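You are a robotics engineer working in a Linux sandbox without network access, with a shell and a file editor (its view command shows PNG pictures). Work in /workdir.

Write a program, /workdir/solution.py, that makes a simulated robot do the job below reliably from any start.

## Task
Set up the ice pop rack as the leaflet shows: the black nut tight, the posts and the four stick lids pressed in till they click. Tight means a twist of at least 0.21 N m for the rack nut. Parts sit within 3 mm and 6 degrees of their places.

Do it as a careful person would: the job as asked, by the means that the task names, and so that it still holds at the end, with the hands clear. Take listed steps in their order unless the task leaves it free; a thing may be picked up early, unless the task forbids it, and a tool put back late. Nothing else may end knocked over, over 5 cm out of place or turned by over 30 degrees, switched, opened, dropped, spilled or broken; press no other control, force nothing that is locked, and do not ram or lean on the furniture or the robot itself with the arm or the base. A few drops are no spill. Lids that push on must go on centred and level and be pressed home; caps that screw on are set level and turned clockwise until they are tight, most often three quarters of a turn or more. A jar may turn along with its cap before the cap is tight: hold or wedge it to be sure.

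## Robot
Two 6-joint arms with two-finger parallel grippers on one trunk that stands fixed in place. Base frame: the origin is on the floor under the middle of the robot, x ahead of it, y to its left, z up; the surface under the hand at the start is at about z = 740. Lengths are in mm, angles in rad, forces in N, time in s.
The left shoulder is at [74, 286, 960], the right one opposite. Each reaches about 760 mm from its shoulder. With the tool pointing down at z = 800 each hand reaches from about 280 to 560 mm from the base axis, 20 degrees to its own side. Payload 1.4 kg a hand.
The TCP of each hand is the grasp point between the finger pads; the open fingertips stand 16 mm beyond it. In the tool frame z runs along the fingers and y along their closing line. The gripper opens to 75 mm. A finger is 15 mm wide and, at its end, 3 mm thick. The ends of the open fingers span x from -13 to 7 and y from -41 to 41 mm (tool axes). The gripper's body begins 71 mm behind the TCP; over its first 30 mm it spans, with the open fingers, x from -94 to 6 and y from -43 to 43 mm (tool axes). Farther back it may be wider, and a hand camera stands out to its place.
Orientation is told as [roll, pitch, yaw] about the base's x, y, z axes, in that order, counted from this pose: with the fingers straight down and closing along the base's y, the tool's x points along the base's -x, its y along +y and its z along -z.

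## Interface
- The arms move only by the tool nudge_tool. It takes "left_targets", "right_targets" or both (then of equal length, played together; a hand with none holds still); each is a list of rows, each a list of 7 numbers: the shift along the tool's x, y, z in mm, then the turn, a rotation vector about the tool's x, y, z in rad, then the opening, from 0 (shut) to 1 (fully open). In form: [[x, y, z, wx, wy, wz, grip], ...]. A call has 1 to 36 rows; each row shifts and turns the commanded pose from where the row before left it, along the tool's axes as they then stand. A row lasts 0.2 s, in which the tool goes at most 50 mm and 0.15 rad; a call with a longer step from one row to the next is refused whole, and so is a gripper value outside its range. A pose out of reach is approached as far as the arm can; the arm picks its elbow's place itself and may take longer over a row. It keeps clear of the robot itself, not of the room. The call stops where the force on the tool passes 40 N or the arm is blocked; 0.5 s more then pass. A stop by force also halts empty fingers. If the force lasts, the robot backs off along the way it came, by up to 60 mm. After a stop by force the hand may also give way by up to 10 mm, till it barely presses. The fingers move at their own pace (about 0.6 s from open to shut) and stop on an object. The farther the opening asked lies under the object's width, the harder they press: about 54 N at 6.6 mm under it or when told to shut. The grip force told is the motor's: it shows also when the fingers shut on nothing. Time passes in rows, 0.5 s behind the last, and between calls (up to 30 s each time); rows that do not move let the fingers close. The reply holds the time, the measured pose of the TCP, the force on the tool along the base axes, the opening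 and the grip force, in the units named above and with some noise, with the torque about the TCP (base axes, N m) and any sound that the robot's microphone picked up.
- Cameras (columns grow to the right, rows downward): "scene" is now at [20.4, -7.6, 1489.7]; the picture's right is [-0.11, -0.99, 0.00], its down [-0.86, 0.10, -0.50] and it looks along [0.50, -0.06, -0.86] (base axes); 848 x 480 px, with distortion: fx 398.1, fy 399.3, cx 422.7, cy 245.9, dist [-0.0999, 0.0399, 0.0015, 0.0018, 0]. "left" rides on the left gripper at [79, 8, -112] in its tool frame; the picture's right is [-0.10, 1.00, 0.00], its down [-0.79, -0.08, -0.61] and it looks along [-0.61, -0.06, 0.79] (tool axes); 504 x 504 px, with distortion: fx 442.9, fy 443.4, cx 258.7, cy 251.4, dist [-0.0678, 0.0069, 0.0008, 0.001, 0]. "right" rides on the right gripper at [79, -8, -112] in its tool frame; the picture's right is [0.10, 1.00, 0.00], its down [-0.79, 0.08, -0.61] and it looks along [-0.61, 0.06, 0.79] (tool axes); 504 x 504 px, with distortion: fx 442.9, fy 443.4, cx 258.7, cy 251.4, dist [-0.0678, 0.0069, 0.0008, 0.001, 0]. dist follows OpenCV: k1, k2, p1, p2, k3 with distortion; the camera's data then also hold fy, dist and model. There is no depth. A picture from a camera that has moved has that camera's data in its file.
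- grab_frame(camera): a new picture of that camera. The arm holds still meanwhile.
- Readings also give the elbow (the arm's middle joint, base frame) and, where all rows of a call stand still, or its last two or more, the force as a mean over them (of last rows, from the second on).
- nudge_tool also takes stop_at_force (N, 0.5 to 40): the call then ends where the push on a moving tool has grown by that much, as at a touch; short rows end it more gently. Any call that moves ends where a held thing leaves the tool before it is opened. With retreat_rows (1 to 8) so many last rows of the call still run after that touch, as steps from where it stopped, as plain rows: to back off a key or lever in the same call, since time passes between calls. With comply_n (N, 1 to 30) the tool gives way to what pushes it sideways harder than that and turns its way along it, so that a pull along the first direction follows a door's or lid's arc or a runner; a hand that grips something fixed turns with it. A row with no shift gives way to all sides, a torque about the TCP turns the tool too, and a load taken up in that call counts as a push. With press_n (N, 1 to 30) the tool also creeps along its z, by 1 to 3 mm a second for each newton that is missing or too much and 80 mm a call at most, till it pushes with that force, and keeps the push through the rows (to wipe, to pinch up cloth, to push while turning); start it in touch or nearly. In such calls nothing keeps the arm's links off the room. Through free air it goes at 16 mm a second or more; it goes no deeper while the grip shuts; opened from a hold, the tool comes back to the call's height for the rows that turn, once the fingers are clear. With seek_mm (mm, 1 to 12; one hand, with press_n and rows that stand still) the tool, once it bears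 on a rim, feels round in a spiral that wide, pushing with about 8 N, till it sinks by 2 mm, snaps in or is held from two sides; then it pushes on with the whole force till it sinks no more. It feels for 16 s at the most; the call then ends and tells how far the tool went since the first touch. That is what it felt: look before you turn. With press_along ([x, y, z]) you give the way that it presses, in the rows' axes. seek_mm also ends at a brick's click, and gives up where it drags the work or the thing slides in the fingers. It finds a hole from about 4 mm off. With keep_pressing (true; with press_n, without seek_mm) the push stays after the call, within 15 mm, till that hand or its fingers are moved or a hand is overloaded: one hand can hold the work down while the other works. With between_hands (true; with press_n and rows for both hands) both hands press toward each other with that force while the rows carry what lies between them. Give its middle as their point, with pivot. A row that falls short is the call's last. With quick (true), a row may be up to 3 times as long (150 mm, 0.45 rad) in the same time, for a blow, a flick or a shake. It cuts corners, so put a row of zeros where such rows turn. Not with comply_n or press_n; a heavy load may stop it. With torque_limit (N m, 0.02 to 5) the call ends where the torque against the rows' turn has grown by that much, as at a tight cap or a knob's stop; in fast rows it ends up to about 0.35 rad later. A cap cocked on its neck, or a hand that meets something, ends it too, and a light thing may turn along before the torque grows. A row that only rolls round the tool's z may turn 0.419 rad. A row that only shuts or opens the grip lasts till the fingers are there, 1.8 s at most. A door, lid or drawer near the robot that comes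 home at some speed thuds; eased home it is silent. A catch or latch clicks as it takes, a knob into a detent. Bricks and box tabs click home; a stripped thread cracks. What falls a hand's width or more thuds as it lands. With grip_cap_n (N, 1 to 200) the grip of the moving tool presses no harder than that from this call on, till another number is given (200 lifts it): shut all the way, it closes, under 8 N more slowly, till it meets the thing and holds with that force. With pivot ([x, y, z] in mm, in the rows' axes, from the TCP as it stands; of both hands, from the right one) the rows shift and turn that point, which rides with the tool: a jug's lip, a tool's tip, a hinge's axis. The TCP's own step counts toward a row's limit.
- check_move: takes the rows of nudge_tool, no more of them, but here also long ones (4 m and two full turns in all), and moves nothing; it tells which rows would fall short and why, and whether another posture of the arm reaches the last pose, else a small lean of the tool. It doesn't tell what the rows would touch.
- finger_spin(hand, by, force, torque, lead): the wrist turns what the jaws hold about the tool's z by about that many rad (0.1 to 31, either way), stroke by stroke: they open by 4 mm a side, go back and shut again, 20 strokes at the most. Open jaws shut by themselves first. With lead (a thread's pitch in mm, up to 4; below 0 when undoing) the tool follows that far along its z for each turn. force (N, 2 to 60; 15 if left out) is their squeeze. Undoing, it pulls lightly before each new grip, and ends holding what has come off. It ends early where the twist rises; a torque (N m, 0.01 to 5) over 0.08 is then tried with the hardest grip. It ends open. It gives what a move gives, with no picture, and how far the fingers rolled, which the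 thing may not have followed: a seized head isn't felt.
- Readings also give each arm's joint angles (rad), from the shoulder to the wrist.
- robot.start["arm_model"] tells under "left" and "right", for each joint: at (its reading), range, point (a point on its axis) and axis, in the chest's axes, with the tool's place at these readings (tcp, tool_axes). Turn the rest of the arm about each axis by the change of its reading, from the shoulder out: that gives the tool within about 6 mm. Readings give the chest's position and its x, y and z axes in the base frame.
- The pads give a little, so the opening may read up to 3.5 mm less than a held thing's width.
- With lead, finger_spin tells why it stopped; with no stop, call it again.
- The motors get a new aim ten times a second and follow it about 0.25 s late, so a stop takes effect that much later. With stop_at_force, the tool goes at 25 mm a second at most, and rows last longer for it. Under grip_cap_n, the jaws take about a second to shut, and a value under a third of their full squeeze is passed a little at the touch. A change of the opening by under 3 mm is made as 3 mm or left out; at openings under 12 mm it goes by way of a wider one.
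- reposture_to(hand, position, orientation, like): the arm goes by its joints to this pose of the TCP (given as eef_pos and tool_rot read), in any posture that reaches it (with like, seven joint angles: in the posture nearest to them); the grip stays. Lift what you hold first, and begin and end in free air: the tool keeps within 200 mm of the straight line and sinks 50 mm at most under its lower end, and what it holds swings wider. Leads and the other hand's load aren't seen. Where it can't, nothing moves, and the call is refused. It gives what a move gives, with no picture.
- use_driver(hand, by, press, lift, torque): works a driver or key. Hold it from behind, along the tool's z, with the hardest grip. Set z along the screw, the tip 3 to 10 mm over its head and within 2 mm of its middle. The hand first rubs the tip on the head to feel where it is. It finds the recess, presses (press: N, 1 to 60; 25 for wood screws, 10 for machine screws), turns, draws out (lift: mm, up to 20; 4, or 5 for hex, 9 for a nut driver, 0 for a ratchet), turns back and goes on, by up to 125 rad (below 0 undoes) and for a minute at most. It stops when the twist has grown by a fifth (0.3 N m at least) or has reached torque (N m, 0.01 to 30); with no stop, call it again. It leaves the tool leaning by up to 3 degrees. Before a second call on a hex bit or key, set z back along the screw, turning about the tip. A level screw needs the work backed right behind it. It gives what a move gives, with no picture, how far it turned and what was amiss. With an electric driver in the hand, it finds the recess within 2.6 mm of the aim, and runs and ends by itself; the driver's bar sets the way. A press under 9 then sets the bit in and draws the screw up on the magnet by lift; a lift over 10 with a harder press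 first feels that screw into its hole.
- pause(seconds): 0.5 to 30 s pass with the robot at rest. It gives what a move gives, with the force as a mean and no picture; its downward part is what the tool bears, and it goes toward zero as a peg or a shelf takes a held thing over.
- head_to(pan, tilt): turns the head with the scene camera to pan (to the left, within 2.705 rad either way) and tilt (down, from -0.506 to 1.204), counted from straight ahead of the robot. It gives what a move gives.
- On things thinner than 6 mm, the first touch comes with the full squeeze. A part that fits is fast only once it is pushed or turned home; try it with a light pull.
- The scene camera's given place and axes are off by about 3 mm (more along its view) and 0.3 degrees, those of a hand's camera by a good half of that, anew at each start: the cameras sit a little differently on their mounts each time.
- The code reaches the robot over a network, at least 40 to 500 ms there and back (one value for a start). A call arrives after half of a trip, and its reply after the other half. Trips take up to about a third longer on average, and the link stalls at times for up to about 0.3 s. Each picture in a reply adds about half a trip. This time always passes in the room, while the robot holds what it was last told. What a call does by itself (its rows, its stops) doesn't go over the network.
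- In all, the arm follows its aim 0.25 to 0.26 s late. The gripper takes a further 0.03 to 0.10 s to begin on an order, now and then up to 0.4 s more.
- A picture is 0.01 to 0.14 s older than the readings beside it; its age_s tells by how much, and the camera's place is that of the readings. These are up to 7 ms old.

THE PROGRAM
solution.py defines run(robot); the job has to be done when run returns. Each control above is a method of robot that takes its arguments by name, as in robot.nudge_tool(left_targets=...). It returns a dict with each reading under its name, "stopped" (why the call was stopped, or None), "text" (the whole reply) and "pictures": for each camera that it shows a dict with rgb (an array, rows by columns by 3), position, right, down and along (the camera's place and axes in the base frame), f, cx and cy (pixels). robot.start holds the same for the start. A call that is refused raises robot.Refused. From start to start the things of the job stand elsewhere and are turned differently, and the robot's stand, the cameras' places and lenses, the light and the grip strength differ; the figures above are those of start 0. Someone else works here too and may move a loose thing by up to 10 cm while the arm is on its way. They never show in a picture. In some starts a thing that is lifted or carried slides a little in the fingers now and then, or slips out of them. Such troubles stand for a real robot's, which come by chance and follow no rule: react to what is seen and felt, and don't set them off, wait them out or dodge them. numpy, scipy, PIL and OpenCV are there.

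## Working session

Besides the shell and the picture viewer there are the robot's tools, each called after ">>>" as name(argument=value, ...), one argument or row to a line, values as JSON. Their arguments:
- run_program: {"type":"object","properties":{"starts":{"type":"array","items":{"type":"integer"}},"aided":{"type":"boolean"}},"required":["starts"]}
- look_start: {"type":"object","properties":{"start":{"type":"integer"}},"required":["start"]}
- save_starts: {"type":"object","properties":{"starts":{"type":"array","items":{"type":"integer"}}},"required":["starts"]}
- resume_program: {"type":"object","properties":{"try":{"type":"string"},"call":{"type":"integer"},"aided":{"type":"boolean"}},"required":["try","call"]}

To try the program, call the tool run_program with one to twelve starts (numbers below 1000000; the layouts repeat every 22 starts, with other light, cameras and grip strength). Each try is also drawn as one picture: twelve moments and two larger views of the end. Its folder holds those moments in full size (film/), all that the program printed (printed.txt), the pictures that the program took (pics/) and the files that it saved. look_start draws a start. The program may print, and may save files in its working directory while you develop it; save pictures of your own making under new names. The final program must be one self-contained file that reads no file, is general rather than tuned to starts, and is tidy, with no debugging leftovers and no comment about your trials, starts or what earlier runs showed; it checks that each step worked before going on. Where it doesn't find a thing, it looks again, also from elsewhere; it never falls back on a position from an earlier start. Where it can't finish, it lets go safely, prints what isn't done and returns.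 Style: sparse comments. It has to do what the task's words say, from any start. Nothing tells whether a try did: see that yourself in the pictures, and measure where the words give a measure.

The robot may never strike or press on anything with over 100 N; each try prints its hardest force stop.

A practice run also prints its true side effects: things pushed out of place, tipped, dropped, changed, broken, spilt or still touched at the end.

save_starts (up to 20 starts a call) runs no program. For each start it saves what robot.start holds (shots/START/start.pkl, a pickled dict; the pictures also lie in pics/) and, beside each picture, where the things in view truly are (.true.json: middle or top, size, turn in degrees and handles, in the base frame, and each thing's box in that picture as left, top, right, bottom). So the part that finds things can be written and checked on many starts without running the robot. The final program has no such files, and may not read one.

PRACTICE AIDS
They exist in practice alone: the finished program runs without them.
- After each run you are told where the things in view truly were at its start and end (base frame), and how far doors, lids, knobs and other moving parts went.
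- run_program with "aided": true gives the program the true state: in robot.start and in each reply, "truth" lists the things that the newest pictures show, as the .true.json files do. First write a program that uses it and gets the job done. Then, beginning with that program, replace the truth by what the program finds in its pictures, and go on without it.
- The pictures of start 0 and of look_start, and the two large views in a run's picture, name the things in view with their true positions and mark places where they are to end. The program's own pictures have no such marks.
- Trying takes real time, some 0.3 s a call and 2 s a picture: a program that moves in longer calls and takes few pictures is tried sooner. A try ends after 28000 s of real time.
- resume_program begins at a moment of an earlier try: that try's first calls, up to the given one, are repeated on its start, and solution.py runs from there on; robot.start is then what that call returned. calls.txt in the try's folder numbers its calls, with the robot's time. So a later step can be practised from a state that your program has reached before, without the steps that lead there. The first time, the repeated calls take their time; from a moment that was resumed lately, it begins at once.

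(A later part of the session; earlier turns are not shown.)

```bash
cd /workdir; cat src/a_geometry.py src/b_shapes.py src/c_arm.py
```

```text
"""Sets up the ice pop rack: posts, plate, nut, molds and lids, in the leaflet's order.

The hand cameras find the parts by fitting their shapes to edges; the same fits calibrate the arms.
Lengths are in mm, angles in rad, poses are 4 x 4 matrices.
"""

import heapq
from collections import namedtuple
from functools import cache, cached_property

import cv2
import numpy as np
from scipy.linalg import block_diag
from scipy.spatial.transform import Rotation

TABLE = 740.0
DOWN = np.diag([-1.0, 1.0, -1.0, 1.0])
X, Y, Z = range(3)
rad = np.radians
norm = np.linalg.norm


class Setback(Exception):
    """A step did not work and has to be planned again."""


# ---------------------------------------------------------------- poses


def identity(shape):
    return np.broadcast_to(np.eye(4), shape + (4, 4)).copy()


def spin(axis, angle):
    m = identity(np.shape(angle))
    i, j = (axis + 1) % 3, (axis + 2) % 3
    m[..., i, i] = m[..., j, j] = np.cos(angle)
    m[..., j, i] = np.sin(angle)
    m[..., i, j] = -m[..., j, i]
    return m


def shift(x=0.0, y=0.0, z=0.0):
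    m = identity(np.broadcast(x, y, z).shape)
    m[..., X, 3], m[..., Y, 3], m[..., Z, 3] = x, y, z
    return m


def inv(m):
    out = identity(m.shape[:-2])
    out[..., :3, :3] = np.swapaxes(m[..., :3, :3], -1, -2)
    out[..., :3, 3:] = -out[..., :3, :3] @ m[..., :3, 3:]
    return out


def apply(m, points):
    if np.ndim(points) == 1:
        return m[..., :3, :3] @ points + m[..., :3, 3]
    return points @ np.swapaxes(m[..., :3, :3], -1, -2) + m[..., None, :3, 3]


def twist(v):
    """The pose with shift v[:3] and rotation vector v[3:]."""
    v = np.array(v, float)
    m = identity(v.shape[:-1])
    m[..., :3, :3] = Rotation.from_rotvec(v[..., 3:]).as_matrix()
    m[..., :3, 3] = v[..., :3]
    return m


def untwist(m):
    return np.concatenate([m[..., :3, 3], Rotation.from_matrix(m[..., :3, :3]).as_rotvec()], -1)


def apart(a, b):
    """Distance and angle between two poses."""
    v = untwist(inv(a) @ b)
    return norm(v[..., :3], axis=-1), norm(v[..., 3:], axis=-1)


def about(point, m):
    return shift(*point) @ m @ shift(*-np.asarray(point))


def unit(v):
    return v / (norm(v, axis=-1, keepdims=True) + 1e-9)


def align(a, b):
    """The least turn that takes the direction a to b."""
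    axis = np.cross(a, b)
    return twist([0, 0, 0, *unit(axis) * np.arctan2(norm(axis), np.dot(a, b))])


def heading(m):
    return np.arctan2(m[Y, X], m[X, X])


def lean(m):
    return np.arccos(np.clip(m[..., Z, Z], -1, 1))


def lattice(*axes):
    return [a.ravel() for a in np.meshgrid(*axes, indexing="ij")]


# ---------------------------------------------------------------- arm kinematics

UPPER_ARM, FOREARM, ELBOW_BEND, WRIST_DROP = 264.0, np.hypot(245, 60), np.arctan2(60, 245), 74.0
WRIST = np.array([-44.0, 0.0, -166.3])
JOINT_AXES = (Z, Y, Y, Y, X, Z)
LOW = np.array([-2.2, -1.2, ELBOW_BEND + 0.12, -1.535, 0.035, -2.059])
HIGH = np.array([1.9, 2.059, 2.9, 1.535, 3.106, 2.059])


def shoulder(side):
    return np.array([60.0, 300.0 * side, 960.0])


def chain(side, q):
    """The frames of the six joints and of the tool."""
    q = np.moveaxis(q, -1, 0)
    links = (
        spin(Z, -side * q[0]),
        shift(x=20) @ spin(Y, q[1]),
        shift(z=UPPER_ARM) @ spin(Y, q[2] - np.pi / 2),
        shift(245, 0, 60) @ spin(Y, q[3] - np.pi / 2),
        shift(z=-WRIST_DROP) @ spin(X, side * (q[4] - np.pi / 2)),
        spin(Z, side * q[5]),
        DOWN @ shift(*-WRIST),
    )
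    frames = [shift(*shoulder(side))]
    for link in links:
        frames.append(frames[-1] @ link)
    return np.stack(frames[1:], -3)


def joint_lines(side, frames):
    signs = (-side, 1, 1, 1, side, side)
    axes = np.stack([signs[j] * frames[..., j, :3, a] for j, a in enumerate(JOINT_AXES)], -2)
    return frames[..., :6, :3, 3], axes


def solve(side, pose):
    """Joint angles for tool poses; a pose out of reach gets an elbow angle under its range."""
    w = apply(pose, WRIST) - shoulder(side)
    azimuth = np.arctan2(w[..., Y], w[..., X])
    m = spin(Z, -azimuth) @ pose @ DOWN
    pitch = np.arctan2(m[..., 0, 2], m[..., 2, 2])
    roll = np.arcsin(np.clip(-m[..., 1, 2], -1, 1))
    yaw = np.arctan2(m[..., 1, 0], m[..., 1, 1])
    x = np.hypot(w[..., X], w[..., Y]) - 20 + WRIST_DROP * np.sin(pitch)
    z = w[..., Z] + WRIST_DROP * np.cos(pitch)
    cosine = (x * x + z * z - UPPER_ARM**2 - FOREARM**2) / (2 * UPPER_ARM * FOREARM)
    elbow = np.arccos(np.clip(cosine, -1, 1))
    q2 = np.arctan2(x, z) - np.arctan2(FOREARM * np.sin(elbow), UPPER_ARM + FOREARM * np.cos(elbow))
    q3 = elbow + ELBOW_BEND - (cosine > 1)
    q4 = (pitch - q2 - q3) % (2 * np.pi) - np.pi
    return np.stack([-side * azimuth, q2, q3, q4, np.pi / 2 + side * roll, side * yaw], -1)


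def slack(q):
    return np.minimum(q - LOW, HIGH - q).min(-1)


def gravity_torques(side, q):
    """What the links' weight puts on the joints, in N m."""
    frames = chain(side, q)
    p, axes = joint_lines(side, frames)
    hand = apply(frames[..., 6, :, :], np.array([-35.0, 0, -100]))
    centres = [(p[..., j, :] + p[..., j + 1, :]) / 2 for j in (1, 2, 3)] + [p[..., 4, :], hand]
    torques = np.zeros(np.shape(q))
    for j, (centre, mass) in enumerate(zip(centres, (1.2, 1.0, 0.45, 0.4, 0.8)), 2):
        moment = np.cross(centre[..., None, :] - p, [0, 0, -0.00981 * mass])
        torques[..., :j] += (moment * axes).sum(-1)[..., :j]
    return torques


# ---------------------------------------------------------------- shapes

RING = 24

# A prism or cone along z; a section is a radius or (half length, half width, corner radius).
Block = namedtuple("Block", "z0 z1 section top x y hole", defaults=(None, 0.0, 0.0, False))


def half_sizes(section):
    return np.array((section,) * 3 if np.isscalar(section) else section, float)


def ring(section):
    a, b, r = half_sizes(section)
    n = RING // 4
    if a == b == r:
        t, a, b, r = (np.arange(n) + 0.5) / n * np.pi / 2, *[r * 1.005] * 3
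    else:
        t = np.linspace(0, np.pi / 2, n)
    quarter = np.c_[a - r + r * np.cos(t), b - r + r * np.sin(t)]
    return np.vstack([quarter, quarter[::-1] * [-1, 1], -quarter, quarter[::-1] * [1, -1]])


def moved(blocks, x, z):
    return [b._replace(z0=b.z0 + z, z1=b.z1 + z, x=b.x + x) for b in blocks]


def hole(z0, z1, section, x=0.0, y=0.0):
    return Block(z0, z1, section, None, x, y, True)


def tube(z0, z1, outer, inner, x=0.0, y=0.0):
    return [Block(z0, z1, outer, None, x, y), hole(z0, z1, inner, x, y)]


Outline = namedtuple("Outline", "points tangents middles weights")


class Shape:
    def __init__(self, blocks, squeeze=np.eye(3)):
        self.blocks = blocks
        self.holes = np.array([b.hole for b in blocks])
        self.rings = np.array([
            [np.c_[ring(section) + (b.x, b.y), np.full(RING, z)]
             for z, section in ((b.z0, b.section), (b.z1, b.top or b.section))]
            for b in blocks
        ]) @ squeeze
        low, high = self.rings[:, 0], self.rings[:, 1]
        sides = unit(np.cross(np.roll(low + high, -1, 1) - low - high, high - low))
        caps = np.broadcast_to([[0, 0, -1.0], [0, 0, 1.0]], (len(blocks), 2, 3))
        self.normals = np.concatenate([sides, caps], 1)
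        self.offsets = np.c_[(sides * low).sum(-1), -low[:, 0, Z], high[:, 0, Z]]
        self.middles = self.rings.mean((1, 2))
        self.radii = norm(self.rings - self.middles[:, None, None], axis=-1).max((1, 2))
        self.hulls = self.rings[~self.holes].reshape(-1, 2 * RING, 3)
        self.corners = self.hulls.reshape(-1, 3)
        self.middle = (self.corners.min(0) + self.corners.max(0)) / 2
        self.radius = norm(self.corners - self.middle, axis=1).max()

    def hides(self, points, eye):
        """Which points the shape hides from the eye."""
        rays = eye - points
        to_middle = self.middles - points[:, None]
        along = np.maximum(np.einsum("nsk,nk->ns", to_middle, unit(rays)), 0)
        n, s = np.nonzero(((to_middle**2).sum(-1) - along**2 < self.radii**2) & ~self.holes)
        height = np.einsum("mfk,mk->mf", self.normals[s], points[n]) - self.offsets[s] + 0.1
        slope = np.einsum("mfk,mk->mf", self.normals[s], rays[n])
        t = -height / np.where(np.abs(slope) < 1e-9, 1e-9, slope)
        enters = np.where(slope < 0, t, 0).max(1, initial=0)
        hidden = np.zeros(len(points), bool)
        hidden[n[enters < np.where(slope < 0, 1, t).min(1, initial=1)]] = True
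        return hidden

    def clearance(self, balls):
        """Roughly how far the balls stay from each solid block."""
        solid = ~self.holes
        heights = np.einsum("sfk,...nk->...nsf", self.normals[solid], balls[..., :3]) - self.offsets[solid]
        return (heights.max(-1) - balls[..., 3:]).min(-2)

    def outline(self, eye, step):
        """Points on the edges that face the eye, step rad apart; creases weigh less than contours."""
        front = self.normals @ eye > self.offsets
        sides, caps, solid = front[:, None, :RING], front[:, RING:, None], ~self.holes[:, None, None]
        rims = np.where(solid, np.where(sides & caps, 0.4, sides | caps), 0.7 * caps)
        uprights = (sides != np.roll(sides, 1, -1)) & solid
        weights = np.concatenate([rims, uprights], 1)
        starts = np.concatenate([self.rings, self.rings[:, :1]], 1)[weights > 0]
        ends = np.concatenate([np.roll(self.rings, -1, 2), self.rings[:, 1:]], 1)[weights > 0]
        lengths = norm(unit(starts - eye) - unit(ends - eye), axis=1)
        total = np.cumsum(lengths)
        marks = np.arange(step / 2, total[-1], step)
        e = np.searchsorted(total, marks)
        points = ends[e] + (starts - ends)[e] * ((total[e] - marks) / lengths[e])[:, None]
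        block = np.nonzero(weights)[0][e]
        middles = np.where(self.holes[block, None], 2 * points - self.rings[block, 1].mean(1), self.middles[block])
        return Outline(points, unit(ends - starts)[e], middles, weights[weights > 0][e])

    @cached_property
    def slices(self):
        """The blocks cut into short pieces."""
        pieces = []
        for low, high in self.rings[~self.holes]:
            cuts = np.linspace(low, high, int((high[0, Z] - low[0, Z]) / 9) + 2)
            pieces += [np.vstack(pair) for pair in zip(cuts, cuts[1:])]
        return np.array(pieces)

    @cached_property
    def balls(self):
        """Small balls (x, y, z, radius) on the skin."""
        points = []
        for piece in self.slices.reshape(-1, RING, 3):
            for a, b in zip(piece, np.roll(piece, -1, 0)):
                points += list(np.linspace(a, b, int(norm(b - a) / 8) + 1, endpoint=False))
        points = np.array(points)
        points = points[np.unique(np.round(points / 10), axis=0, return_index=True)[1]]
        return np.c_[points, np.full(len(points), 1.0)]


BOTH = (-1, 1)
POST_X, ROUND_X, FLAT_X = 142.0, 54.0, 103.0
BOARD, REST = 7.7, 14.0
HOLDERS = ((0.0, -80.0), (-50.0, -80.0))
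TUBES = [(36.0 * s, 48.0 * t) for s in BOTH for t in BOTH]

SHAPES = {kind: Shape(blocks) for kind, blocks in {
    "base": [Block(0, BOARD, (165, 55, 14.4)), Block(BOARD, 88, 7.7), Block(88, 106, 3.9)]
    + [b for s in BOTH for b in tube(BOARD, 21, 12, 6.4, s * POST_X)],
    "plate": tube(0, 5, (156, 28, 8.7), 4.5) + [
        hole(0, 5, section, s * x) for s in BOTH
        for x, section in ((POST_X, 4.9), (ROUND_X, 16.5), (FLAT_X, (11.5, 20.3, 0.3)))],
    "plate rest": [Block(0, 5, (100, 6, 0.3))] + [Block(0, REST, (5, 28, 0.3), x=80 * s) for s in BOTH],
    "mold board": [Block(0, BOARD, (80, 125, 12.4))]
    + [b for s in BOTH for b in tube(BOARD, 29.6, 19, 15.8, 39 * s, 79.2)]
    + [b for s in BOTH for b in tube(BOARD, 29.6, (14, 23, 0.3), (10, 19, 0.3), 38 * s)]
    + [b for at in HOLDERS for b in tube(BOARD, 19.5, 9.5, 6.5, *at)],
    "lid board": [Block(0, BOARD, (75, 95, 12))] + [b for at in TUBES for b in tube(BOARD, 66, 10.9, 6.3, *at)],
    "post": [Block(0, 11, 5.9), Block(11, 78, 8.8), Block(78, 87.5, 4.4)],
    "nut": tube(0, 5, 9, 4.2) + tube(5, 22, 14.4, 4.2),
    "round mold": [Block(0, 76, 12.5, 16.5), *tube(76, 88, 20, 14)],
    "flat mold": [Block(0, 76, (8, 16.9, 3.5), (11.4, 19.8, 3.5)), *tube(76, 88, (15, 23.7, 5.7), (8.8, 17.6, 0.6))],
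    "round lid": [Block(-49.7, 1.2, 3.1), Block(1.2, 7.1, 13), Block(7.1, 10.9, 20.9), Block(10.9, 50, 7)],
    "flat lid": [Block(-49.6, 1.2, (1.5, 5, 0.6)), Block(1.2, 7.1, (7.7, 16.9, 0.6)),
                 Block(7.1, 11, (15.9, 24.8, 6.9)), Block(11, 49.8, (3.9, 8.9, 2.5))],
}.items()}

TINTS = {"nut": "black", "round mold": "pink", "flat mold": "teal", "round lid": "yellow", "flat lid": "orange",
         "post": "grey"}

# Places on the base, in the leaflet's order: x and z when seated, how far above that the part is let go, the
# heights above that at which it has to find an opening, and the height under which it counts as in.
Seat = namedtuple("Seat", "xs z drop gates stall")
SEATS = {
    "post": Seat((-POST_X, POST_X), 10, 2.5, (8.5,), 4),
    "plate": Seat((0.0,), 88, 0, (18, 9.5), 3.5),
    "nut": Seat((0.0,), 93, 7, (6,), 3),
    "round mold": Seat((-ROUND_X, ROUND_X), 17, 8, (68,), 20),
    "flat mold": Seat((-FLAT_X, FLAT_X), 17, 8, (68,), 20),
    "round lid": Seat((-ROUND_X, ROUND_X), 97.9, 2, (55, 4), 1.5),
    "flat lid": Seat((-FLAT_X, FLAT_X), 97.9, 2, (55, 4), 1.5),
}
CLICKING = ("post", "round lid", "flat lid")


def rack_shape(seated):
    return Shape(SHAPES["base"].blocks + [b for kind, x in seated for b in moved(SHAPES[kind].blocks, x, SEATS[kind].z)])


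@cache
def held_shape(kind, width):
    """A flat lid gives while it is held by the edges of its handle."""
    if kind == "flat lid" and 12 < width < 17:
        return Shape(SHAPES[kind].blocks, np.diag([1, width / 17, 1]))
    return SHAPES[kind]


def is_round(kind):
    return np.isscalar(SHAPES[kind].blocks[0].section)


def on_plane(kind, pose):
    return shift(z=-apply(pose, SHAPES[kind].corners)[:, Z].min()) @ pose


@cache
def rests(kind):
    """The poses in which a part can rest on the plane z = 0."""
    poses = []
    for face in spin(Z, np.array([0.0] if is_round(kind) else [0, np.pi / 2])):
        corners = apply(face, SHAPES[kind].corners)
        profile = cv2.convexHull(np.float32(corners[:, [X, Z]]))[:, 0]
        for a, b in zip(profile, np.roll(profile, -1, 0)):
            if norm(b - a) > 15 and a[0] + b[0] > -0.1:
                poses.append(on_plane(kind, spin(Y, np.arctan2(*(b - a)[::-1])) @ face))
    return poses


def headings(kind, rest, count):
    """The turns about the vertical that make a resting part look different."""
    turns = np.arange(count) * 2 * np.pi / count
    return turns if abs(rest[Z, Z]) < 0.99 else turns[:1 if is_round(kind) else count // 2]


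@cache
def attitudes(kind, tumbled):
    """Poses of a part on the plane z = 0 in all headings: at rest, or also tumbled against something."""
    poses = list(rests(kind))
    if tumbled:
        leans, rolls = lattice(rad(np.arange(20, 170, 20)), np.arange(1 if is_round(kind) else 4) * np.pi / 4)
        poses += [on_plane(kind, pose) for pose in spin(Y, leans) @ spin(Z, rolls)]
    return np.array([spin(Z, turn) @ pose for pose in poses for turn in headings(kind, pose, 24)])


# A finger from its tip back: z, x of its back edge, thickness. Its front edge is at x = 8.
FINGER = np.array([(16, -7, 3), (10, -13, 4.5), (0, -22, 7), (-20, -40, 12.5), (-38, -65, 18), (-50, -100, 22),
                   (-62, -100, 26)], float)
PAD = np.array([0.0, 0.0, 10.0])


def finger_balls():
    balls = []
    for z in (14.5, 10, 4, -3, -12, -23, -36, -51):
        back, thickness = (np.interp(-z, -FINGER[:, 0], FINGER[:, k]) for k in (1, 2))
        r = thickness / 2
        count = int((8 - back) / max(7, 2 * r)) + 2
        balls += [(x, r, z, r) for x in np.linspace(back + r, 8 - r, count)]
    return np.array(balls)


FINGER_BALLS = finger_balls()
HAND_BALLS = np.array(
    [(x, y, -74, 12) for x in (-84, -63, -42, -21, -1) for y in (-35, -12, 12, 35)]
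    + [(-44, 0, z, 31) for z in (-112, -140, -170)] + [(-80, y, -98, 15) for y in (-18, 18)]
    + [(x, 0, -122, 9) for x in (0, 20, 40, 60)] + [(88, 0, -122, 9)], float)
ARM_BALLS = ((2, (150, 0, 55), 34), (2, (200, 0, 60), 34), (3, (0, 0, 0), 42), (3, (66, 0, -WRIST_DROP), 36))


def hand_balls(width):
    finger = FINGER_BALLS + [0, width / 2, 0, 0]
    return np.vstack([finger, finger * [1, -1, 1, 1], HAND_BALLS])


def carry(pose, balls):
    points = apply(pose, balls[:, :3])
    return np.concatenate([points, np.broadcast_to(balls[:, 3:], points.shape[:-1] + (1,))], -1)


# ---------------------------------------------------------------- arms

OPEN = 75.0
PARKED = np.array([-0.9, -0.1, 1.9, 1.2, np.pi / 2, 0.0])

# How an arm truly differs from its readings: its mount, joint zeros, sag under weight, the camera's
# mount, and a remainder that holds only near the posture of the last picture.
MOUNT, ZEROS, SAG, LENS, LOCAL = slice(0, 6), slice(6, 12), slice(12, 16), slice(16, 22), slice(22, 28)
ERROR_MEAN = np.r_[0, 0, 0, 0, -0.012, 0, np.zeros(6), 0.0007, 0.002, 0.009, 0.016, 0, 0, -1, np.zeros(9)]
ERROR_SPREAD = np.r_[11, 8, 8, rad([0.4, 0.5, 0.4]), rad([0.7, 0.7, 0.7, 3.2, 3.2, 3.2]), 0.0005, 0.002, 0.005, 0.008,
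                     1.2, 1.2, 1.2, rad([0.2] * 3), 0.7, 0.7, 0.7, rad([0.16] * 3)]
JOINT_GIVE = rad([0.13, 0.13, 0.13, 3.5, 3.5, 3.5])  # per N m


def camera_pose(picture):
    u, _, v = np.linalg.svd(np.c_[picture["right"], picture["down"], picture["along"]])
    pose = shift(*picture["position"])
    pose[:3, :3] = u @ v
    return pose


def straight(a, b):
    """Closely spaced poses from a to b."""
    v = untwist(inv(a) @ b)
    return a @ twist(np.linspace(0, 1, int(max(norm(v[:3]) / 2, norm(v[3:]) / 0.006)) + 25)[:, None] * v)


def paced(poses, step):
    """Picks rows from closely spaced poses: at most step mm apart, easing in and out."""
    distance, angle = apart(poses[:-1], poses[1:])
    effort = np.r_[0, np.cumsum(np.maximum(distance, angle * 330))] / step
    if effort[-1] < 0.5:
        return poses[-1:]
    shares = np.cumsum([0.5] + [1] * int(np.ceil(max(effort[-1] - 1.4, 0))) + [0.6, 0.3])
    return poses[np.minimum(np.searchsorted(effort, effort[-1] * shares / shares[-1] - 1e-9), len(poses) - 1)]


def between(a, b, step):
    return np.linspace(a, b, int(np.abs(b - a).max() / step) + 2)


class Arm:
    def __init__(self, robot, name):
        self.robot, self.name, self.side = robot, name, 1 if name == "left" else -1
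        self.slot = np.arange(len(ERROR_MEAN)) + (name == "right") * len(ERROR_MEAN)
        self.heard, self.held, self.held_width = "", None, 0.0
        self.read(robot.start)
        self.command, self.lead, self.opening = self.pose, np.zeros(6), OPEN
        self.lens = robot.start["pictures"][name]
        self.lens_mount, self.lens_offsets = inv(self.pose) @ camera_pose(self.lens), [np.zeros(6)]
        self.error, self.anchor = ERROR_MEAN.copy(), self.q

    def read(self, reply):
        self.pose = shift(*reply[self.name + "_eef_pos"])
        self.pose[:3, :3] = Rotation.from_euler("xyz", reply[self.name + "_tool_rot"]).as_matrix() @ DOWN[:3, :3]
        self.q = solve(self.side, self.pose)
        self.force = np.array(reply[self.name + "_ft_force"], float)
        self.torque = np.array(reply[self.name + "_torque"], float)
        self.width = reply[self.name + "_grip_width"]
        self.stopped = reply.get("stopped") or ""
        self.heard += " ".join(line for line in reply.get("text", "").split("\n") if line.startswith("heard"))

    def picture(self):
        """Takes a picture; its camera's place also tells where the arm has come to rest."""
        picture = self.robot.grab_frame(camera=self.name)["pictures"][self.name]
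        camera = camera_pose(picture)
        self.lens_offsets.append(untwist(inv(self.pose @ self.lens_mount) @ camera))
        self.pose = camera @ inv(self.lens_mount @ twist(np.mean(self.lens_offsets, 0)))
        self.q = solve(self.side, self.pose)
        return picture

    def mount(self):
        return about(shoulder(self.side), twist(self.error[MOUNT]))

    def sag(self, q):
        return np.r_[0, self.error[SAG], 0] * gravity_torques(self.side, q)

    def frames(self, q):
        return self.mount() @ chain(self.side, q + self.error[ZEROS])

    def nearness(self, q):
        return np.exp(-norm(q - self.anchor) / 0.8)

    def local(self, q):
        return self.lens_mount @ twist(self.nearness(q) * self.error[LOCAL]) @ inv(self.lens_mount)

    def tool(self, q=None):
        """The true pose of the tool at the joint readings q."""
        q = self.q if q is None else q
        return self.frames(q + self.sag(q))[6] @ self.local(q)

    def eye(self):
        """The camera's pose in the tool's frame."""
        return self.lens_mount @ twist(self.error[LENS])

    def sensitivity(self, q, point):
        """How each of the errors shifts and turns a point that rides with the camera."""
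        def turning(centres, axes):
            return np.c_[np.cross(axes, point - centres), axes].T

        def floating(pose):
            return np.c_[np.r_[pose[:3, :3], np.zeros((3, 3))], turning(pose[:3, 3], pose[:3, :3].T)]

        joints, camera = turning(*joint_lines(self.side, self.frames(q))), floating(self.tool(q) @ self.eye())
        sagging = (joints * gravity_torques(self.side, q))[:, 1:5]
        return np.c_[floating(shift(*shoulder(self.side))), joints, sagging, camera, camera]

    def rough_joints(self, tools):
        return solve(self.side, inv(self.mount()) @ tools) - self.error[ZEROS]

    def joints(self, tool):
        """The joint readings at which the tool truly has this pose."""
        q = self.rough_joints(tool)
        for _ in range(2):
            q = self.rough_joints(tool @ inv(self.local(q))) - self.sag(q)
        return q

    def balls(self, q, hand):
        """Balls round the forearm and wrist, and those of hand (given in the tool's frame)."""
        frames = self.frames(q)
        parts = [carry(frames[..., k, :, :], np.array([[*at, r]])) for k, at, r in ARM_BALLS]
        camera = (88, 8 * self.side, -122, 17)
        return np.concatenate(parts + [carry(frames[..., 6, :, :], np.vstack([camera, hand]))], -2)

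    def hand(self):
        """Balls round the hand and what it holds."""
        balls = hand_balls(max(self.width, self.opening))
        return np.vstack([balls, carry(self.held.pose, self.held.shape.balls)]) if self.held else balls

    def shut(self):
        return self.width < 0.8

    def holding(self):
        """Whether the jaws still stand as they did on taking the part."""
        return self.held and not self.shut() and abs(self.width - self.held_width) < 5

    def clicked(self):
        return "snap" in self.heard

    def play(self, poses, **options):
        """Commands these poses, one to a row. False if the move was stopped."""
        for first in range(0, len(poses), 36):
            goals = np.array(poses[first:first + 36])
            steps = untwist(inv(np.array([self.command, *goals[:-1]])) @ goals)
            rows = [[*step, self.opening / OPEN] for step in steps.tolist()]
            try:
                self.read(self.robot.nudge_tool(**{self.name + "_targets": rows}, **options))
            except self.robot.Refused as refusal:
                raise Setback(f"a move was refused: {refusal}") from None
            self.command = self.pose if self.stopped else goals[-1]
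            if self.stopped:
                return False
        return True

    def travel(self, route):
        legs = [chain(self.side, between(a, b, 0.004))[:, 6] for a, b in zip([self.q, *route], route)]
        fading = np.linspace(1, 0, len(legs[0]))[:, None] * untwist(inv(legs[0][0]) @ self.command)
        legs[0] = legs[0] @ twist(fading)
        arrived = self.play([pose for leg in legs for pose in paced(leg, 42)])
        self.settle()
        return arrived

    def settle(self):
        """Notes how far the command has to lead the tool in free air."""
        self.lead = solve(self.side, self.command) - self.q

    def command_for(self, tool):
        return chain(self.side, self.joints(tool) + self.lead)[6]

    def follow(self, tools, **options):
        return self.play([self.command_for(tool) for tool in tools], **options)

    def slide(self, tool, step=20, **options):
        """Leads the command straight to a true pose, whatever holds the tool back."""
        return self.play(paced(straight(self.command, self.command_for(tool)), step), **options)

    def reach(self, tool, step=20, within=8.0):
        """Goes straight to a true pose in free air, and corrects until it is about that close."""
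        for _ in range(4):
            distance, angle = apart(self.tool(), tool)
            if distance + 90 * angle < within:
                break
            self.settle()
            if not self.slide(tool, step):
                raise Setback(f"the {self.name} arm was stopped: {self.stopped}")
        self.settle()
        if apart(self.tool(), tool)[0] > within + 5:
            raise Setback(f"the {self.name} arm falls short")

    def relax(self):
        """Takes back the push of a tool that is in touch."""
        self.play(paced(straight(self.command, chain(self.side, self.q + self.lead)[6]), 8))

    def grip(self, opening, force=200):
        self.opening = float(np.clip(opening, 0, OPEN))
        self.play([self.command], grip_cap_n=force)

    def yielding(self, q, force):
        """How far the joints give when the tool pushes with this force."""
        frames = chain(self.side, q)
        points, axes = joint_lines(self.side, frames)
        return JOINT_GIVE * (np.cross(frames[..., 6:, :3, 3] - points, force) * axes).sum(-1) / 1000
```

```bash
cd /workdir; cat src/d_space.py src/e_view.py
```

```text
# ---------------------------------------------------------------- free space

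CELL = 2.5
CORNER = np.array([-120.0, -880.0])
GRID = (440, 704)
CELLS = np.stack(np.meshgrid(*[np.arange(n) * CELL + c for n, c in zip(GRID, CORNER)], indexing="ij"), -1)
GROWTH = [cv2.getStructuringElement(shape, (3, 3)) for shape in (cv2.MORPH_RECT, cv2.MORPH_CROSS)]


def cell_of(points):
    index = ((points[..., :2] - CORNER) / CELL + 0.5).astype(np.int32)
    return np.clip(index[..., 0], 0, GRID[0] - 1), np.clip(index[..., 1], 0, GRID[1] - 1)


def robot_heights():
    x, y = CELLS[..., X], CELLS[..., Y]
    heights = np.full(GRID, TABLE, np.float32)
    heights[(x < 164) & (np.abs(y) < 460)] = 858
    heights[np.hypot(x - 60, np.abs(y) - 300) < 55] = 1010
    heights[np.hypot(x + 30, y) < 70] = 1600
    return heights


def blind_heights():
    """What to keep clear of before anything has been seen."""
    return np.maximum(robot_heights(), np.float32(np.where(CELLS[..., X] > 600, 1030, 880 * (CELLS[..., X] > 170))))


def stamp(heights, shape, pose):
    """Raises the height map to the top of a shape."""
    pieces = apply(pose, shape.slices.reshape(-1, 3)).reshape(shape.slices.shape)
    layer = np.zeros(GRID, np.float32)
    for piece in pieces[np.argsort(pieces[..., Z].max(1))]:
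        hull = cv2.convexHull(np.int32((piece[:, 1::-1] - CORNER[::-1]) / CELL * 16))
        cv2.fillConvexPoly(layer, hull, float(piece[:, Z].max()), shift=4)
    return np.maximum(heights, layer)


class Space:
    """A height map of the obstacles, grown sideways in steps of one cell."""

    def __init__(self, heights):
        levels = [np.int16(np.round(heights * 10))]
        for k in range(26):
            levels.append(cv2.dilate(levels[-1], GROWTH[k % 2]))
        self.levels = np.array(levels)

    def gap(self, balls, margin):
        """The least height of the balls over whatever lies within margin of them."""
        level = np.minimum((balls[..., 3] + margin) / CELL + 0.3, len(self.levels) - 1).astype(np.int32)
        return (balls[..., Z] - balls[..., 3] - self.levels[(level, *cell_of(balls))] / 10).min(-1)

    def in_sight(self, points, eyes):
        rise = np.array([12.0, 25, 40, 60, 80, 105, 130])[:, None]
        rays = (eyes - points)[..., None, :]
        steps = points[..., None, :] + rays * rise / np.maximum(rays[..., Z:], 150)
        return (steps[..., Z] * 10 > self.levels[0][cell_of(steps)]).all(-1)

    def route(self, arm, goal, hand, rng):
        """Postures that lead the arm to goal, clear of the obstacles; None if there are none."""
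        ends = np.array([arm.q, goal])
        nodes = list(ends)
        for q in ends:
            tool = arm.frames(q)[6]
            inward = unit((shoulder(arm.side) - tool[:3, 3]) * [1, 1, 0])
            high = np.array([q[0], 0.1, 1.45, 0.9, np.pi / 2, q[5]])
            nodes += [q + share * (high - q) for share in (0.25, 0.5, 1)]
            nodes += [arm.rough_joints(shift(*inward * pull + [0, 0, up]) @ tool)
                      for up, pull in ((35, 0), (80, 0), (80, 50), (140, 30))]
        for margin, extra in ((14, 0), (14, 14), (7, 14)):
            nodes += [ends[rng.integers(2)] + rng.normal(0, 0.3, 6) for _ in range(extra)]
            usable = nodes[:2] + [q for q in nodes[2:] if slack(q) > 0.05 and self.gap(arm.balls(q, hand), margin) > margin]
            route = self.cheapest(arm, usable, hand, margin)
            if route:
                return route
        return None

    def cheapest(self, arm, nodes, hand, margin):
        ends = arm.balls(np.array(nodes[:2]), hand)
        tight = np.minimum(self.gap(ends[:, :, None], 0), 0) - 0.5

        def free(a, b):
            balls = arm.balls(between(a, b, 0.025), hand)
            moved_by = norm(balls[:, None, :, :3] - ends[..., :3], axis=-1)
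            needed = np.minimum((0.25 * moved_by - 2).min(1), margin)
            least = (0.25 * moved_by - 2 + tight).min(1)
            return (self.gap(balls[:, :, None], np.maximum(needed, 0)[..., None]) > np.minimum(least, margin)).all()

        def cost(a, b):
            return norm((nodes[a] - nodes[b]) * [1.5, 1.2, 1, 0.8, 0.8, 0.6]) + 0.15

        queue, settled = [(0.0, 0.0, (0,))], set()
        while queue:
            _, spent, path = heapq.heappop(queue)
            at = path[-1]
            if at in settled or (len(path) > 1 and not free(nodes[path[-2]], nodes[at])):
                continue
            if at == 1:
                return [nodes[k] for k in path[1:]]
            settled.add(at)
            for k in set(range(len(nodes))) - settled:
                total = spent + cost(at, k)
                heapq.heappush(queue, (total + (cost(k, 1) if k != 1 else 0), total, path + (k,)))
        return None


# ---------------------------------------------------------------- pictures

RAIL_TINT = np.array([1.0, 1.012, 0.988], np.float32)
RAIL_ROW = 374
# Range of hue, and least saturation in shade and in glare.
HUES = {"table": (196, 230, 0.14, 0.08), "teal": (160, 196, 0.33, 0.25), "pink": (305, 360, 0.15, 0.1),
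        "orange": (8, 42, 0.35, 0.15), "yellow": (42, 72, 0.35, 0.15)}

Fit = namedtuple("Fit", "pose information score share")
Blob = namedtuple("Blob", "view centre point merit")


def project(lens, points):
    k1, k2, p1, p2 = lens["dist"][:4]
    depth = np.maximum(points[..., Z], 1)
    x, y = np.clip(points[..., X] / depth, -1.5, 1.5), np.clip(points[..., Y] / depth, -1.5, 1.5)
    r = x * x + y * y
    gain = 1 + r * (k1 + k2 * r)
    return np.stack([lens["f"] * (x * gain + 2 * p1 * x * y + p2 * (r + 2 * x * x)) + lens["cx"],
                     lens["fy"] * (y * gain + p1 * (r + 2 * y * y) + 2 * p2 * x * y) + lens["cy"]], -1)


def lookup(image, uv):
    h, w = image.shape[:2]
    return image[np.clip(uv[..., 1] + 0.5, 0, h - 1).astype(int), np.clip(uv[..., 0] + 0.5, 0, w - 1).astype(int)]


def resample(image, uv):
    return cv2.remap(image, np.float32(uv), None, cv2.INTER_LINEAR)


def blur(image, sigma):
    return cv2.GaussianBlur(np.float32(image), (0, 0), sigma)


def grow(mask, pixels):
    kernel = cv2.getStructuringElement(cv2.MORPH_ELLIPSE, (2 * abs(pixels) + 1,) * 2)
    return (cv2.dilate if pixels > 0 else cv2.erode)(np.uint8(mask), kernel, borderValue=0) > 0


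def fill(size, hulls):
    mask = np.zeros(size, np.uint8)
    for hull in np.int32(hulls * 8):
        cv2.fillConvexPoly(mask, cv2.convexHull(hull), 1, shift=3)
    return mask > 0


def clear_pixels(arm, width, border):
    """Where the gripper does not block its own camera."""
    fingers = np.array([[(x, s * (width / 2 + y), z) for z, back, t in FINGER for x in (8, back) for y in (0, t)]
                        for s in BOTH])
    clear = ~fill(arm.lens["rgb"].shape[:2], project(arm.lens, apply(inv(arm.eye()), fingers)))
    clear[RAIL_ROW:] = False
    return grow(clear, -border)


def nudged(shape, pose, v):
    """The pose shifted and turned by v about the shape's middle, along the axes that it is given in."""
    return about(apply(pose, shape.middle), twist(v)) @ pose


def offset(shape, a, b):
    """The nudge that leads from a to b."""
    return np.r_[apply(b, shape.middle) - apply(a, shape.middle), untwist(b @ inv(a))[3:]]


class View:
    """A picture of a hand camera: its colours, its edges, and the fitting of shapes to them."""

    def __init__(self, arm, picture):
        self.arm, self.q = arm, arm.q
        self.used = {}
        self.clear = clear_pixels(arm, arm.width, 6)
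        rgb = np.float32(picture["rgb"]) / 255
        rail = rgb[RAIL_ROW + 66:, 150:400].mean((0, 1))
        rgb = blur(np.minimum(rgb * RAIL_TINT * rail.mean() / rail, 1), 0.7)
        hue, saturation, value = cv2.split(cv2.cvtColor(rgb, cv2.COLOR_RGB2HSV))
        self.tints = {name: (hue > low) & (hue <= high) & (saturation > np.interp(value, (0.6, 0.9), least))
                      for name, (low, high, *least) in HUES.items()}
        self.tints["grey"] = ~np.any(list(self.tints.values()), 0)
        self.tints["solid"] = ~self.tints["table"]
        lit = self.tints["table"] & self.clear
        sums = [cv2.blur(np.float32(lit * a), (81, 81)) for a in (value, 1)]
        shade = value * (sums[1] + 0.03) / (sums[0] + 0.03 * np.median(value[self.clear]))
        self.tints["black"] = (shade < 0.48) & (saturation < 0.45) | (shade < 0.85) & (saturation < 0.15)
        lab = cv2.cvtColor(rgb, cv2.COLOR_RGB2Lab)
        gx, gy = (cv2.Scharr(lab, -1, dx, 1 - dx, scale=1 / 32) for dx in (1, 0))
        doubled = np.dstack([(gx * gx - gy * gy).sum(-1), 2 * (gx * gy).sum(-1)])
        self.edges = doubled / np.sqrt(norm(doubled, axis=-1, keepdims=True) + 1e-6)
        self.refresh()

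    def refresh(self):
        self.camera = self.arm.tool(self.q) @ self.arm.eye()
        self.eye, self.into = self.camera[:3, 3], inv(self.camera)

    def pixels(self, points):
        return project(self.arm.lens, apply(self.into, points))

    def ray(self, uv):
        lens = self.arm.lens
        matrix = np.array([[lens["f"], 0, lens["cx"]], [0, lens["fy"], lens["cy"]], [0, 0, 1]])
        flat = cv2.undistortPoints(np.float64([[uv]]), matrix, np.float64(lens["dist"]))
        return self.camera[:3, :3] @ np.r_[flat.ravel(), 1]

    def silhouette(self, shape, pose):
        return fill(self.clear.shape, self.pixels(apply(pose, shape.hulls)))

    def outline(self, shape, pose, others, count):
        """The visible part of the outline in the shape's frame, and its share of the whole."""
        eye = apply(inv(pose), self.eye)
        outline = shape.outline(eye, max(2.5 / self.arm.lens["f"], 14 * shape.radius / norm(eye - shape.middle) / count))
        own = ~shape.hides(outline.points, eye)
        points = apply(pose, outline.points)
        seen = own & lookup(self.clear, self.pixels(points))
        for other, at in others:
            seen[seen] = ~other.hides(apply(inv(at), points[seen]), apply(inv(at), self.eye))
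        return Outline(*[a[seen] for a in outline]), outline.weights[seen].sum() / (outline.weights[own].sum() + 1e-6)

    def trace(self, shape, pose, outline):
        """Pixels of the outline, its outward normals, and how a nudge moves it along them."""
        points = apply(pose, outline.points)
        uv = self.pixels(points)
        slopes = (self.pixels(points[:, None] + 0.01 * np.eye(3)) - uv[:, None]) / 0.01
        normals = unit(np.einsum("nk,nkj->nj", outline.tangents @ pose[:3, :3].T, slopes))[:, ::-1] * [1, -1]
        normals *= np.sign(((uv - self.pixels(apply(pose, outline.middles))) * normals).sum(-1, keepdims=True))
        rates = np.einsum("nkj,nj->nk", slopes, normals)
        return uv, normals, np.c_[rates, np.cross(points - apply(pose, shape.middle), rates)]

    def nearest_edges(self, uv, normals, tint, reach):
        """How far along each normal the likeliest edge lies, and how good it is."""
        steps = np.arange(-int(reach) - 2, int(reach) + 3, 0.7)
        lines = uv[:, None] + steps[:, None] * normals[:, None]
        doubled = np.c_[normals[:, 0] ** 2 - normals[:, 1] ** 2, 2 * normals.prod(1)]
        strength = np.maximum(np.einsum("nsk,nk->ns", resample(self.edges, lines), doubled), 0)
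        before, peak, after = strength[:, :-2], strength[:, 1:-1], strength[:, 2:]
        quality = (peak >= before) * (peak > after) * peak**2 / (peak**2 + 2) * lookup(self.clear, lines[:, 1:-1])
        quality *= 0.3 + 0.7 * lookup(self.tints[tint], lines[:, 1:-1] - 1.7 * normals[:, None])
        best = np.arange(len(uv)), (quality * peak**0.3 * np.exp(-(steps[1:-1] / reach) ** 2)).argmax(1)
        fine = 0.35 * (after - before)[best] / np.maximum((2 * peak - before - after)[best], 1e-6)
        return steps[1:-1][best[1]] + np.clip(fine, -0.4, 0.4), quality[best]

    def refine(self, shape, tint, pose, expected, covariance, others, reach):
        """Fits the shape's outline to the edges, starting at pose. A seventh unknown swells the outline."""
        roughness = 0.3 * self.arm.lens["f"] / norm(apply(pose, shape.middle) - self.eye)
        prior = np.linalg.inv(block_diag(covariance, 0.1 + 0.15 * roughness**2))
        reaches = np.r_[np.geomspace(max(reach, 2.5), 2.5, 2 + int(reach**0.7)), 2]
        for k, reach in enumerate(reaches):
            if k % 3 == 0 or k == len(reaches) - 1:
                outline, share = self.outline(shape, pose, others, 260)
            if len(outline.points) < 12:
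                return Fit(pose, np.zeros((6, 6)), 0.0, 0.0)
            uv, normals, rates = self.trace(shape, pose, outline)
            errors, quality = self.nearest_edges(uv, normals, tint, reach)
            rates, lag = np.c_[rates, np.ones(len(uv))], np.r_[offset(shape, expected, pose), 0]
            scale, step = np.hypot(0.25 * reach, roughness), np.zeros(7)
            for _ in range(4):
                weights = outline.weights * quality / (1 + ((errors - rates @ step) / scale) ** 2)
                weights *= min(1, 60 / len(weights)) / scale**2
                information = rates.T @ (weights[:, None] * rates)
                step = np.linalg.solve(information + prior, rates.T @ (weights * errors) - prior @ lag)
            pose = nudged(shape, pose, step[:6])
        information = (information - np.outer(information[6], information[6]) / (information + prior)[6, 6])[:6, :6]
        hits = quality * np.exp(-((errors - rates @ step) / (2.2 * scale)) ** 2)
        inner = lookup(self.silhouette(shape, pose), uv + 2.5 * normals)
        return Fit(pose, information, np.average(hits, weights=np.where(inner, 0.3 * outline.weights, 1)), share)

    def candidates(self, shape, tint, expected, covariance, outline, spread, rng):
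        """A few poses, drawn from a wide prior and bred over ever sharper edges, that suit the picture."""
        uv, normals, rates = self.trace(shape, expected, outline)
        doubled = np.c_[normals[:, 0] ** 2 - normals[:, 1] ** 2, 2 * normals.prod(1)] * outline.weights[:, None]
        field = self.edges / (norm(self.edges, axis=-1, keepdims=True) + 3) * self.clear[..., None]
        root, inside = np.linalg.cholesky(covariance), self.tints[tint] & self.clear
        draws, width = np.zeros((1, 6)), 1.2
        for sigma in np.geomspace(max(spread / 5, 2), 1.5, 3):
            draws = np.vstack([draws, draws[rng.integers(len(draws), size=700)] + width * rng.normal(size=(700, 6))])
            at = self.pixels(apply(nudged(shape, expected, draws @ root.T), outline.points))
            match = (lookup(blur(field, sigma) * (1 + sigma), at) * doubled).sum(-1)
            match = np.minimum(match, 1) * (0.4 + lookup(blur(inside, sigma), at - 1.5 * sigma * normals))
            draws = draws[np.argsort(0.002 * (draws**2).sum(1) - match.mean(1))[:24]]
            width = min(1.3 * sigma / spread, 0.5)
        picks = []
        for v in draws @ root.T:
            if all(np.abs(rates @ (v - other)).mean() > 2.5 for other in picks):
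                picks.append(v)
        return nudged(shape, expected, np.array(picks[:3]))

    def locate(self, shape, tint, expected, covariance, others, rng):
        """The best fit near the expected pose."""
        outline, share = self.outline(shape, expected, others, 110)
        if len(outline.points) < 8:
            return Fit(expected, np.zeros((6, 6)), 0.0, 0.0)
        rates = self.trace(shape, expected, outline)[2]
        spread = np.sqrt(np.einsum("ni,ij,nj->n", rates, covariance, rates).mean())
        fits = [self.refine(shape, tint, expected, expected, covariance, others, min(2 + 2 * spread, 12))]
        if spread > 2 and fits[0].score < 0.8:
            fits += [self.refine(shape, tint, pose, expected, covariance, others, 4)
                     for pose in self.candidates(shape, tint, expected, covariance, outline, spread, rng)]
        return max(fits, key=lambda fit: fit.score * min(1, fit.share / share + 0.2))

    def ground(self):
        """The table seen from above: 1 where something covers it, -1 where it is bare, else 0."""
        cells = CELLS[::2, ::2]
        points = np.dstack([cells, np.full(cells.shape[:2], TABLE + BOARD)])
        uv, rays = self.pixels(points), points - self.eye
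        cover = 1.0 * lookup(self.tints["grey"], uv) - lookup(self.tints["table"], uv)
        return np.float32(cover * lookup(self.clear, uv) * (rays[..., Z] < -0.45 * norm(rays, axis=-1)))

    def blobs(self, kind, mask):
        """Patches of mask of about the size of a part."""
        mask = np.uint8(grow(grow(mask & self.clear, -1), 1))
        _, labels, stats, centres = cv2.connectedComponentsWithStats(mask)
        girth, blocked = np.ptp(SHAPES[kind].corners, axis=0), ~grow(self.clear, -3)
        for k in np.nonzero(stats[1:, cv2.CC_STAT_AREA] > 70)[0] + 1:
            ray = self.ray(centres[k])
            depth = (TABLE + 25 - self.eye[Z]) / min(ray[Z], -1e-3)
            area = stats[k, cv2.CC_STAT_AREA] * (depth / self.arm.lens["f"]) ** 2
            if ray[Z] < -0.5 * norm(ray) and 0.35 * girth[X] * girth[Y] < area < 2.8 * girth[Y] * girth[Z]:
                cut = (blocked & (labels == k)).sum() / np.sqrt(stats[k, cv2.CC_STAT_AREA])
                yield Blob(self, centres[k], self.eye + ray * depth, 200 / depth - cut)

    def guesses(self, kind, centre, mask, seen, tumbled, floor):
        """The poses of a part on a floor whose silhouettes cover the mask best, near a pixel."""
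        shape, ray, poses = SHAPES[kind], self.ray(centre), attitudes(kind, tumbled).copy()
        middles = apply(poses, shape.middle)
        depths = np.maximum((floor + middles[:, Z:] - self.eye[Z]) / ray[Z], 80)
        poses[:, :3, 3] += self.eye + depths * ray - middles
        hulls = self.pixels(apply(poses, shape.corners)).reshape(len(poses), -1, 2 * RING, 2) - centre
        zoom = 40 / np.abs(hulls).max()
        warp = np.c_[zoom * np.eye(2), 76 - zoom * centre]
        evidence = cv2.warpAffine(np.float32((2.0 * grow(mask, 1) - 1) * seen), warp, (153, 153))
        matches = []
        for pose, hull, depth in zip(poses, hulls, depths):
            inside = fill((89, 89), zoom * hull + 44)
            template = np.float32(1.4 * inside - 0.4 * grow(inside, 4))
            _, match, _, at = cv2.minMaxLoc(cv2.matchTemplate(evidence, template, cv2.TM_CCORR))
            matches.append(match / np.abs(template).sum())
            pose[:3, 3] += depth * (self.ray(centre + (np.array(at) - 32) / zoom) - ray)
        order = np.argsort(matches)[::-1]
        by_rest = order[np.unique(poses[order, Z, :3].round(2), axis=0, return_index=True)[1]]
        return [poses[k] for k in order if matches[k] > max(0.35, 0.72 * max(matches)) and k in (*order[:3], *by_rest)]


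def footprints(kind, ground):
    """Where the outline of a flat thing matches the ground map best: (match, pose), best first."""
    a, b = SHAPES[kind].blocks[0].section[:2]
    cells = np.mgrid[-44:45, -44:45].transpose(1, 2, 0) * 2 * CELL
    turns = np.arange(0, np.pi, rad(4)) - np.pi
    matches = []
    for turn in turns:
        beyond = (np.abs(cells @ spin(Z, turn)[:2, :2]) - (a, b)).max(-1)
        inside, around = beyond < 0, (beyond > 0) & (beyond < 22)
        matches.append(cv2.filter2D(ground, -1, np.float32(inside / inside.sum() - around / around.sum()) / 2,
                                    borderType=cv2.BORDER_CONSTANT))
    best, angle = np.max(matches, 0), np.argmax(matches, 0)
    peaks = np.argwhere((best == cv2.dilate(best, np.ones((15, 15)))) & (best > 0.3))
    height = TABLE + (REST if kind == "plate" else 0)
    found = [(best[i, j], shift(*CELLS[2 * i, 2 * j], height) @ spin(Z, turns[angle[i, j]])) for i, j in peaks]
    return sorted(found, key=lambda item: -item[0])[:3]
```

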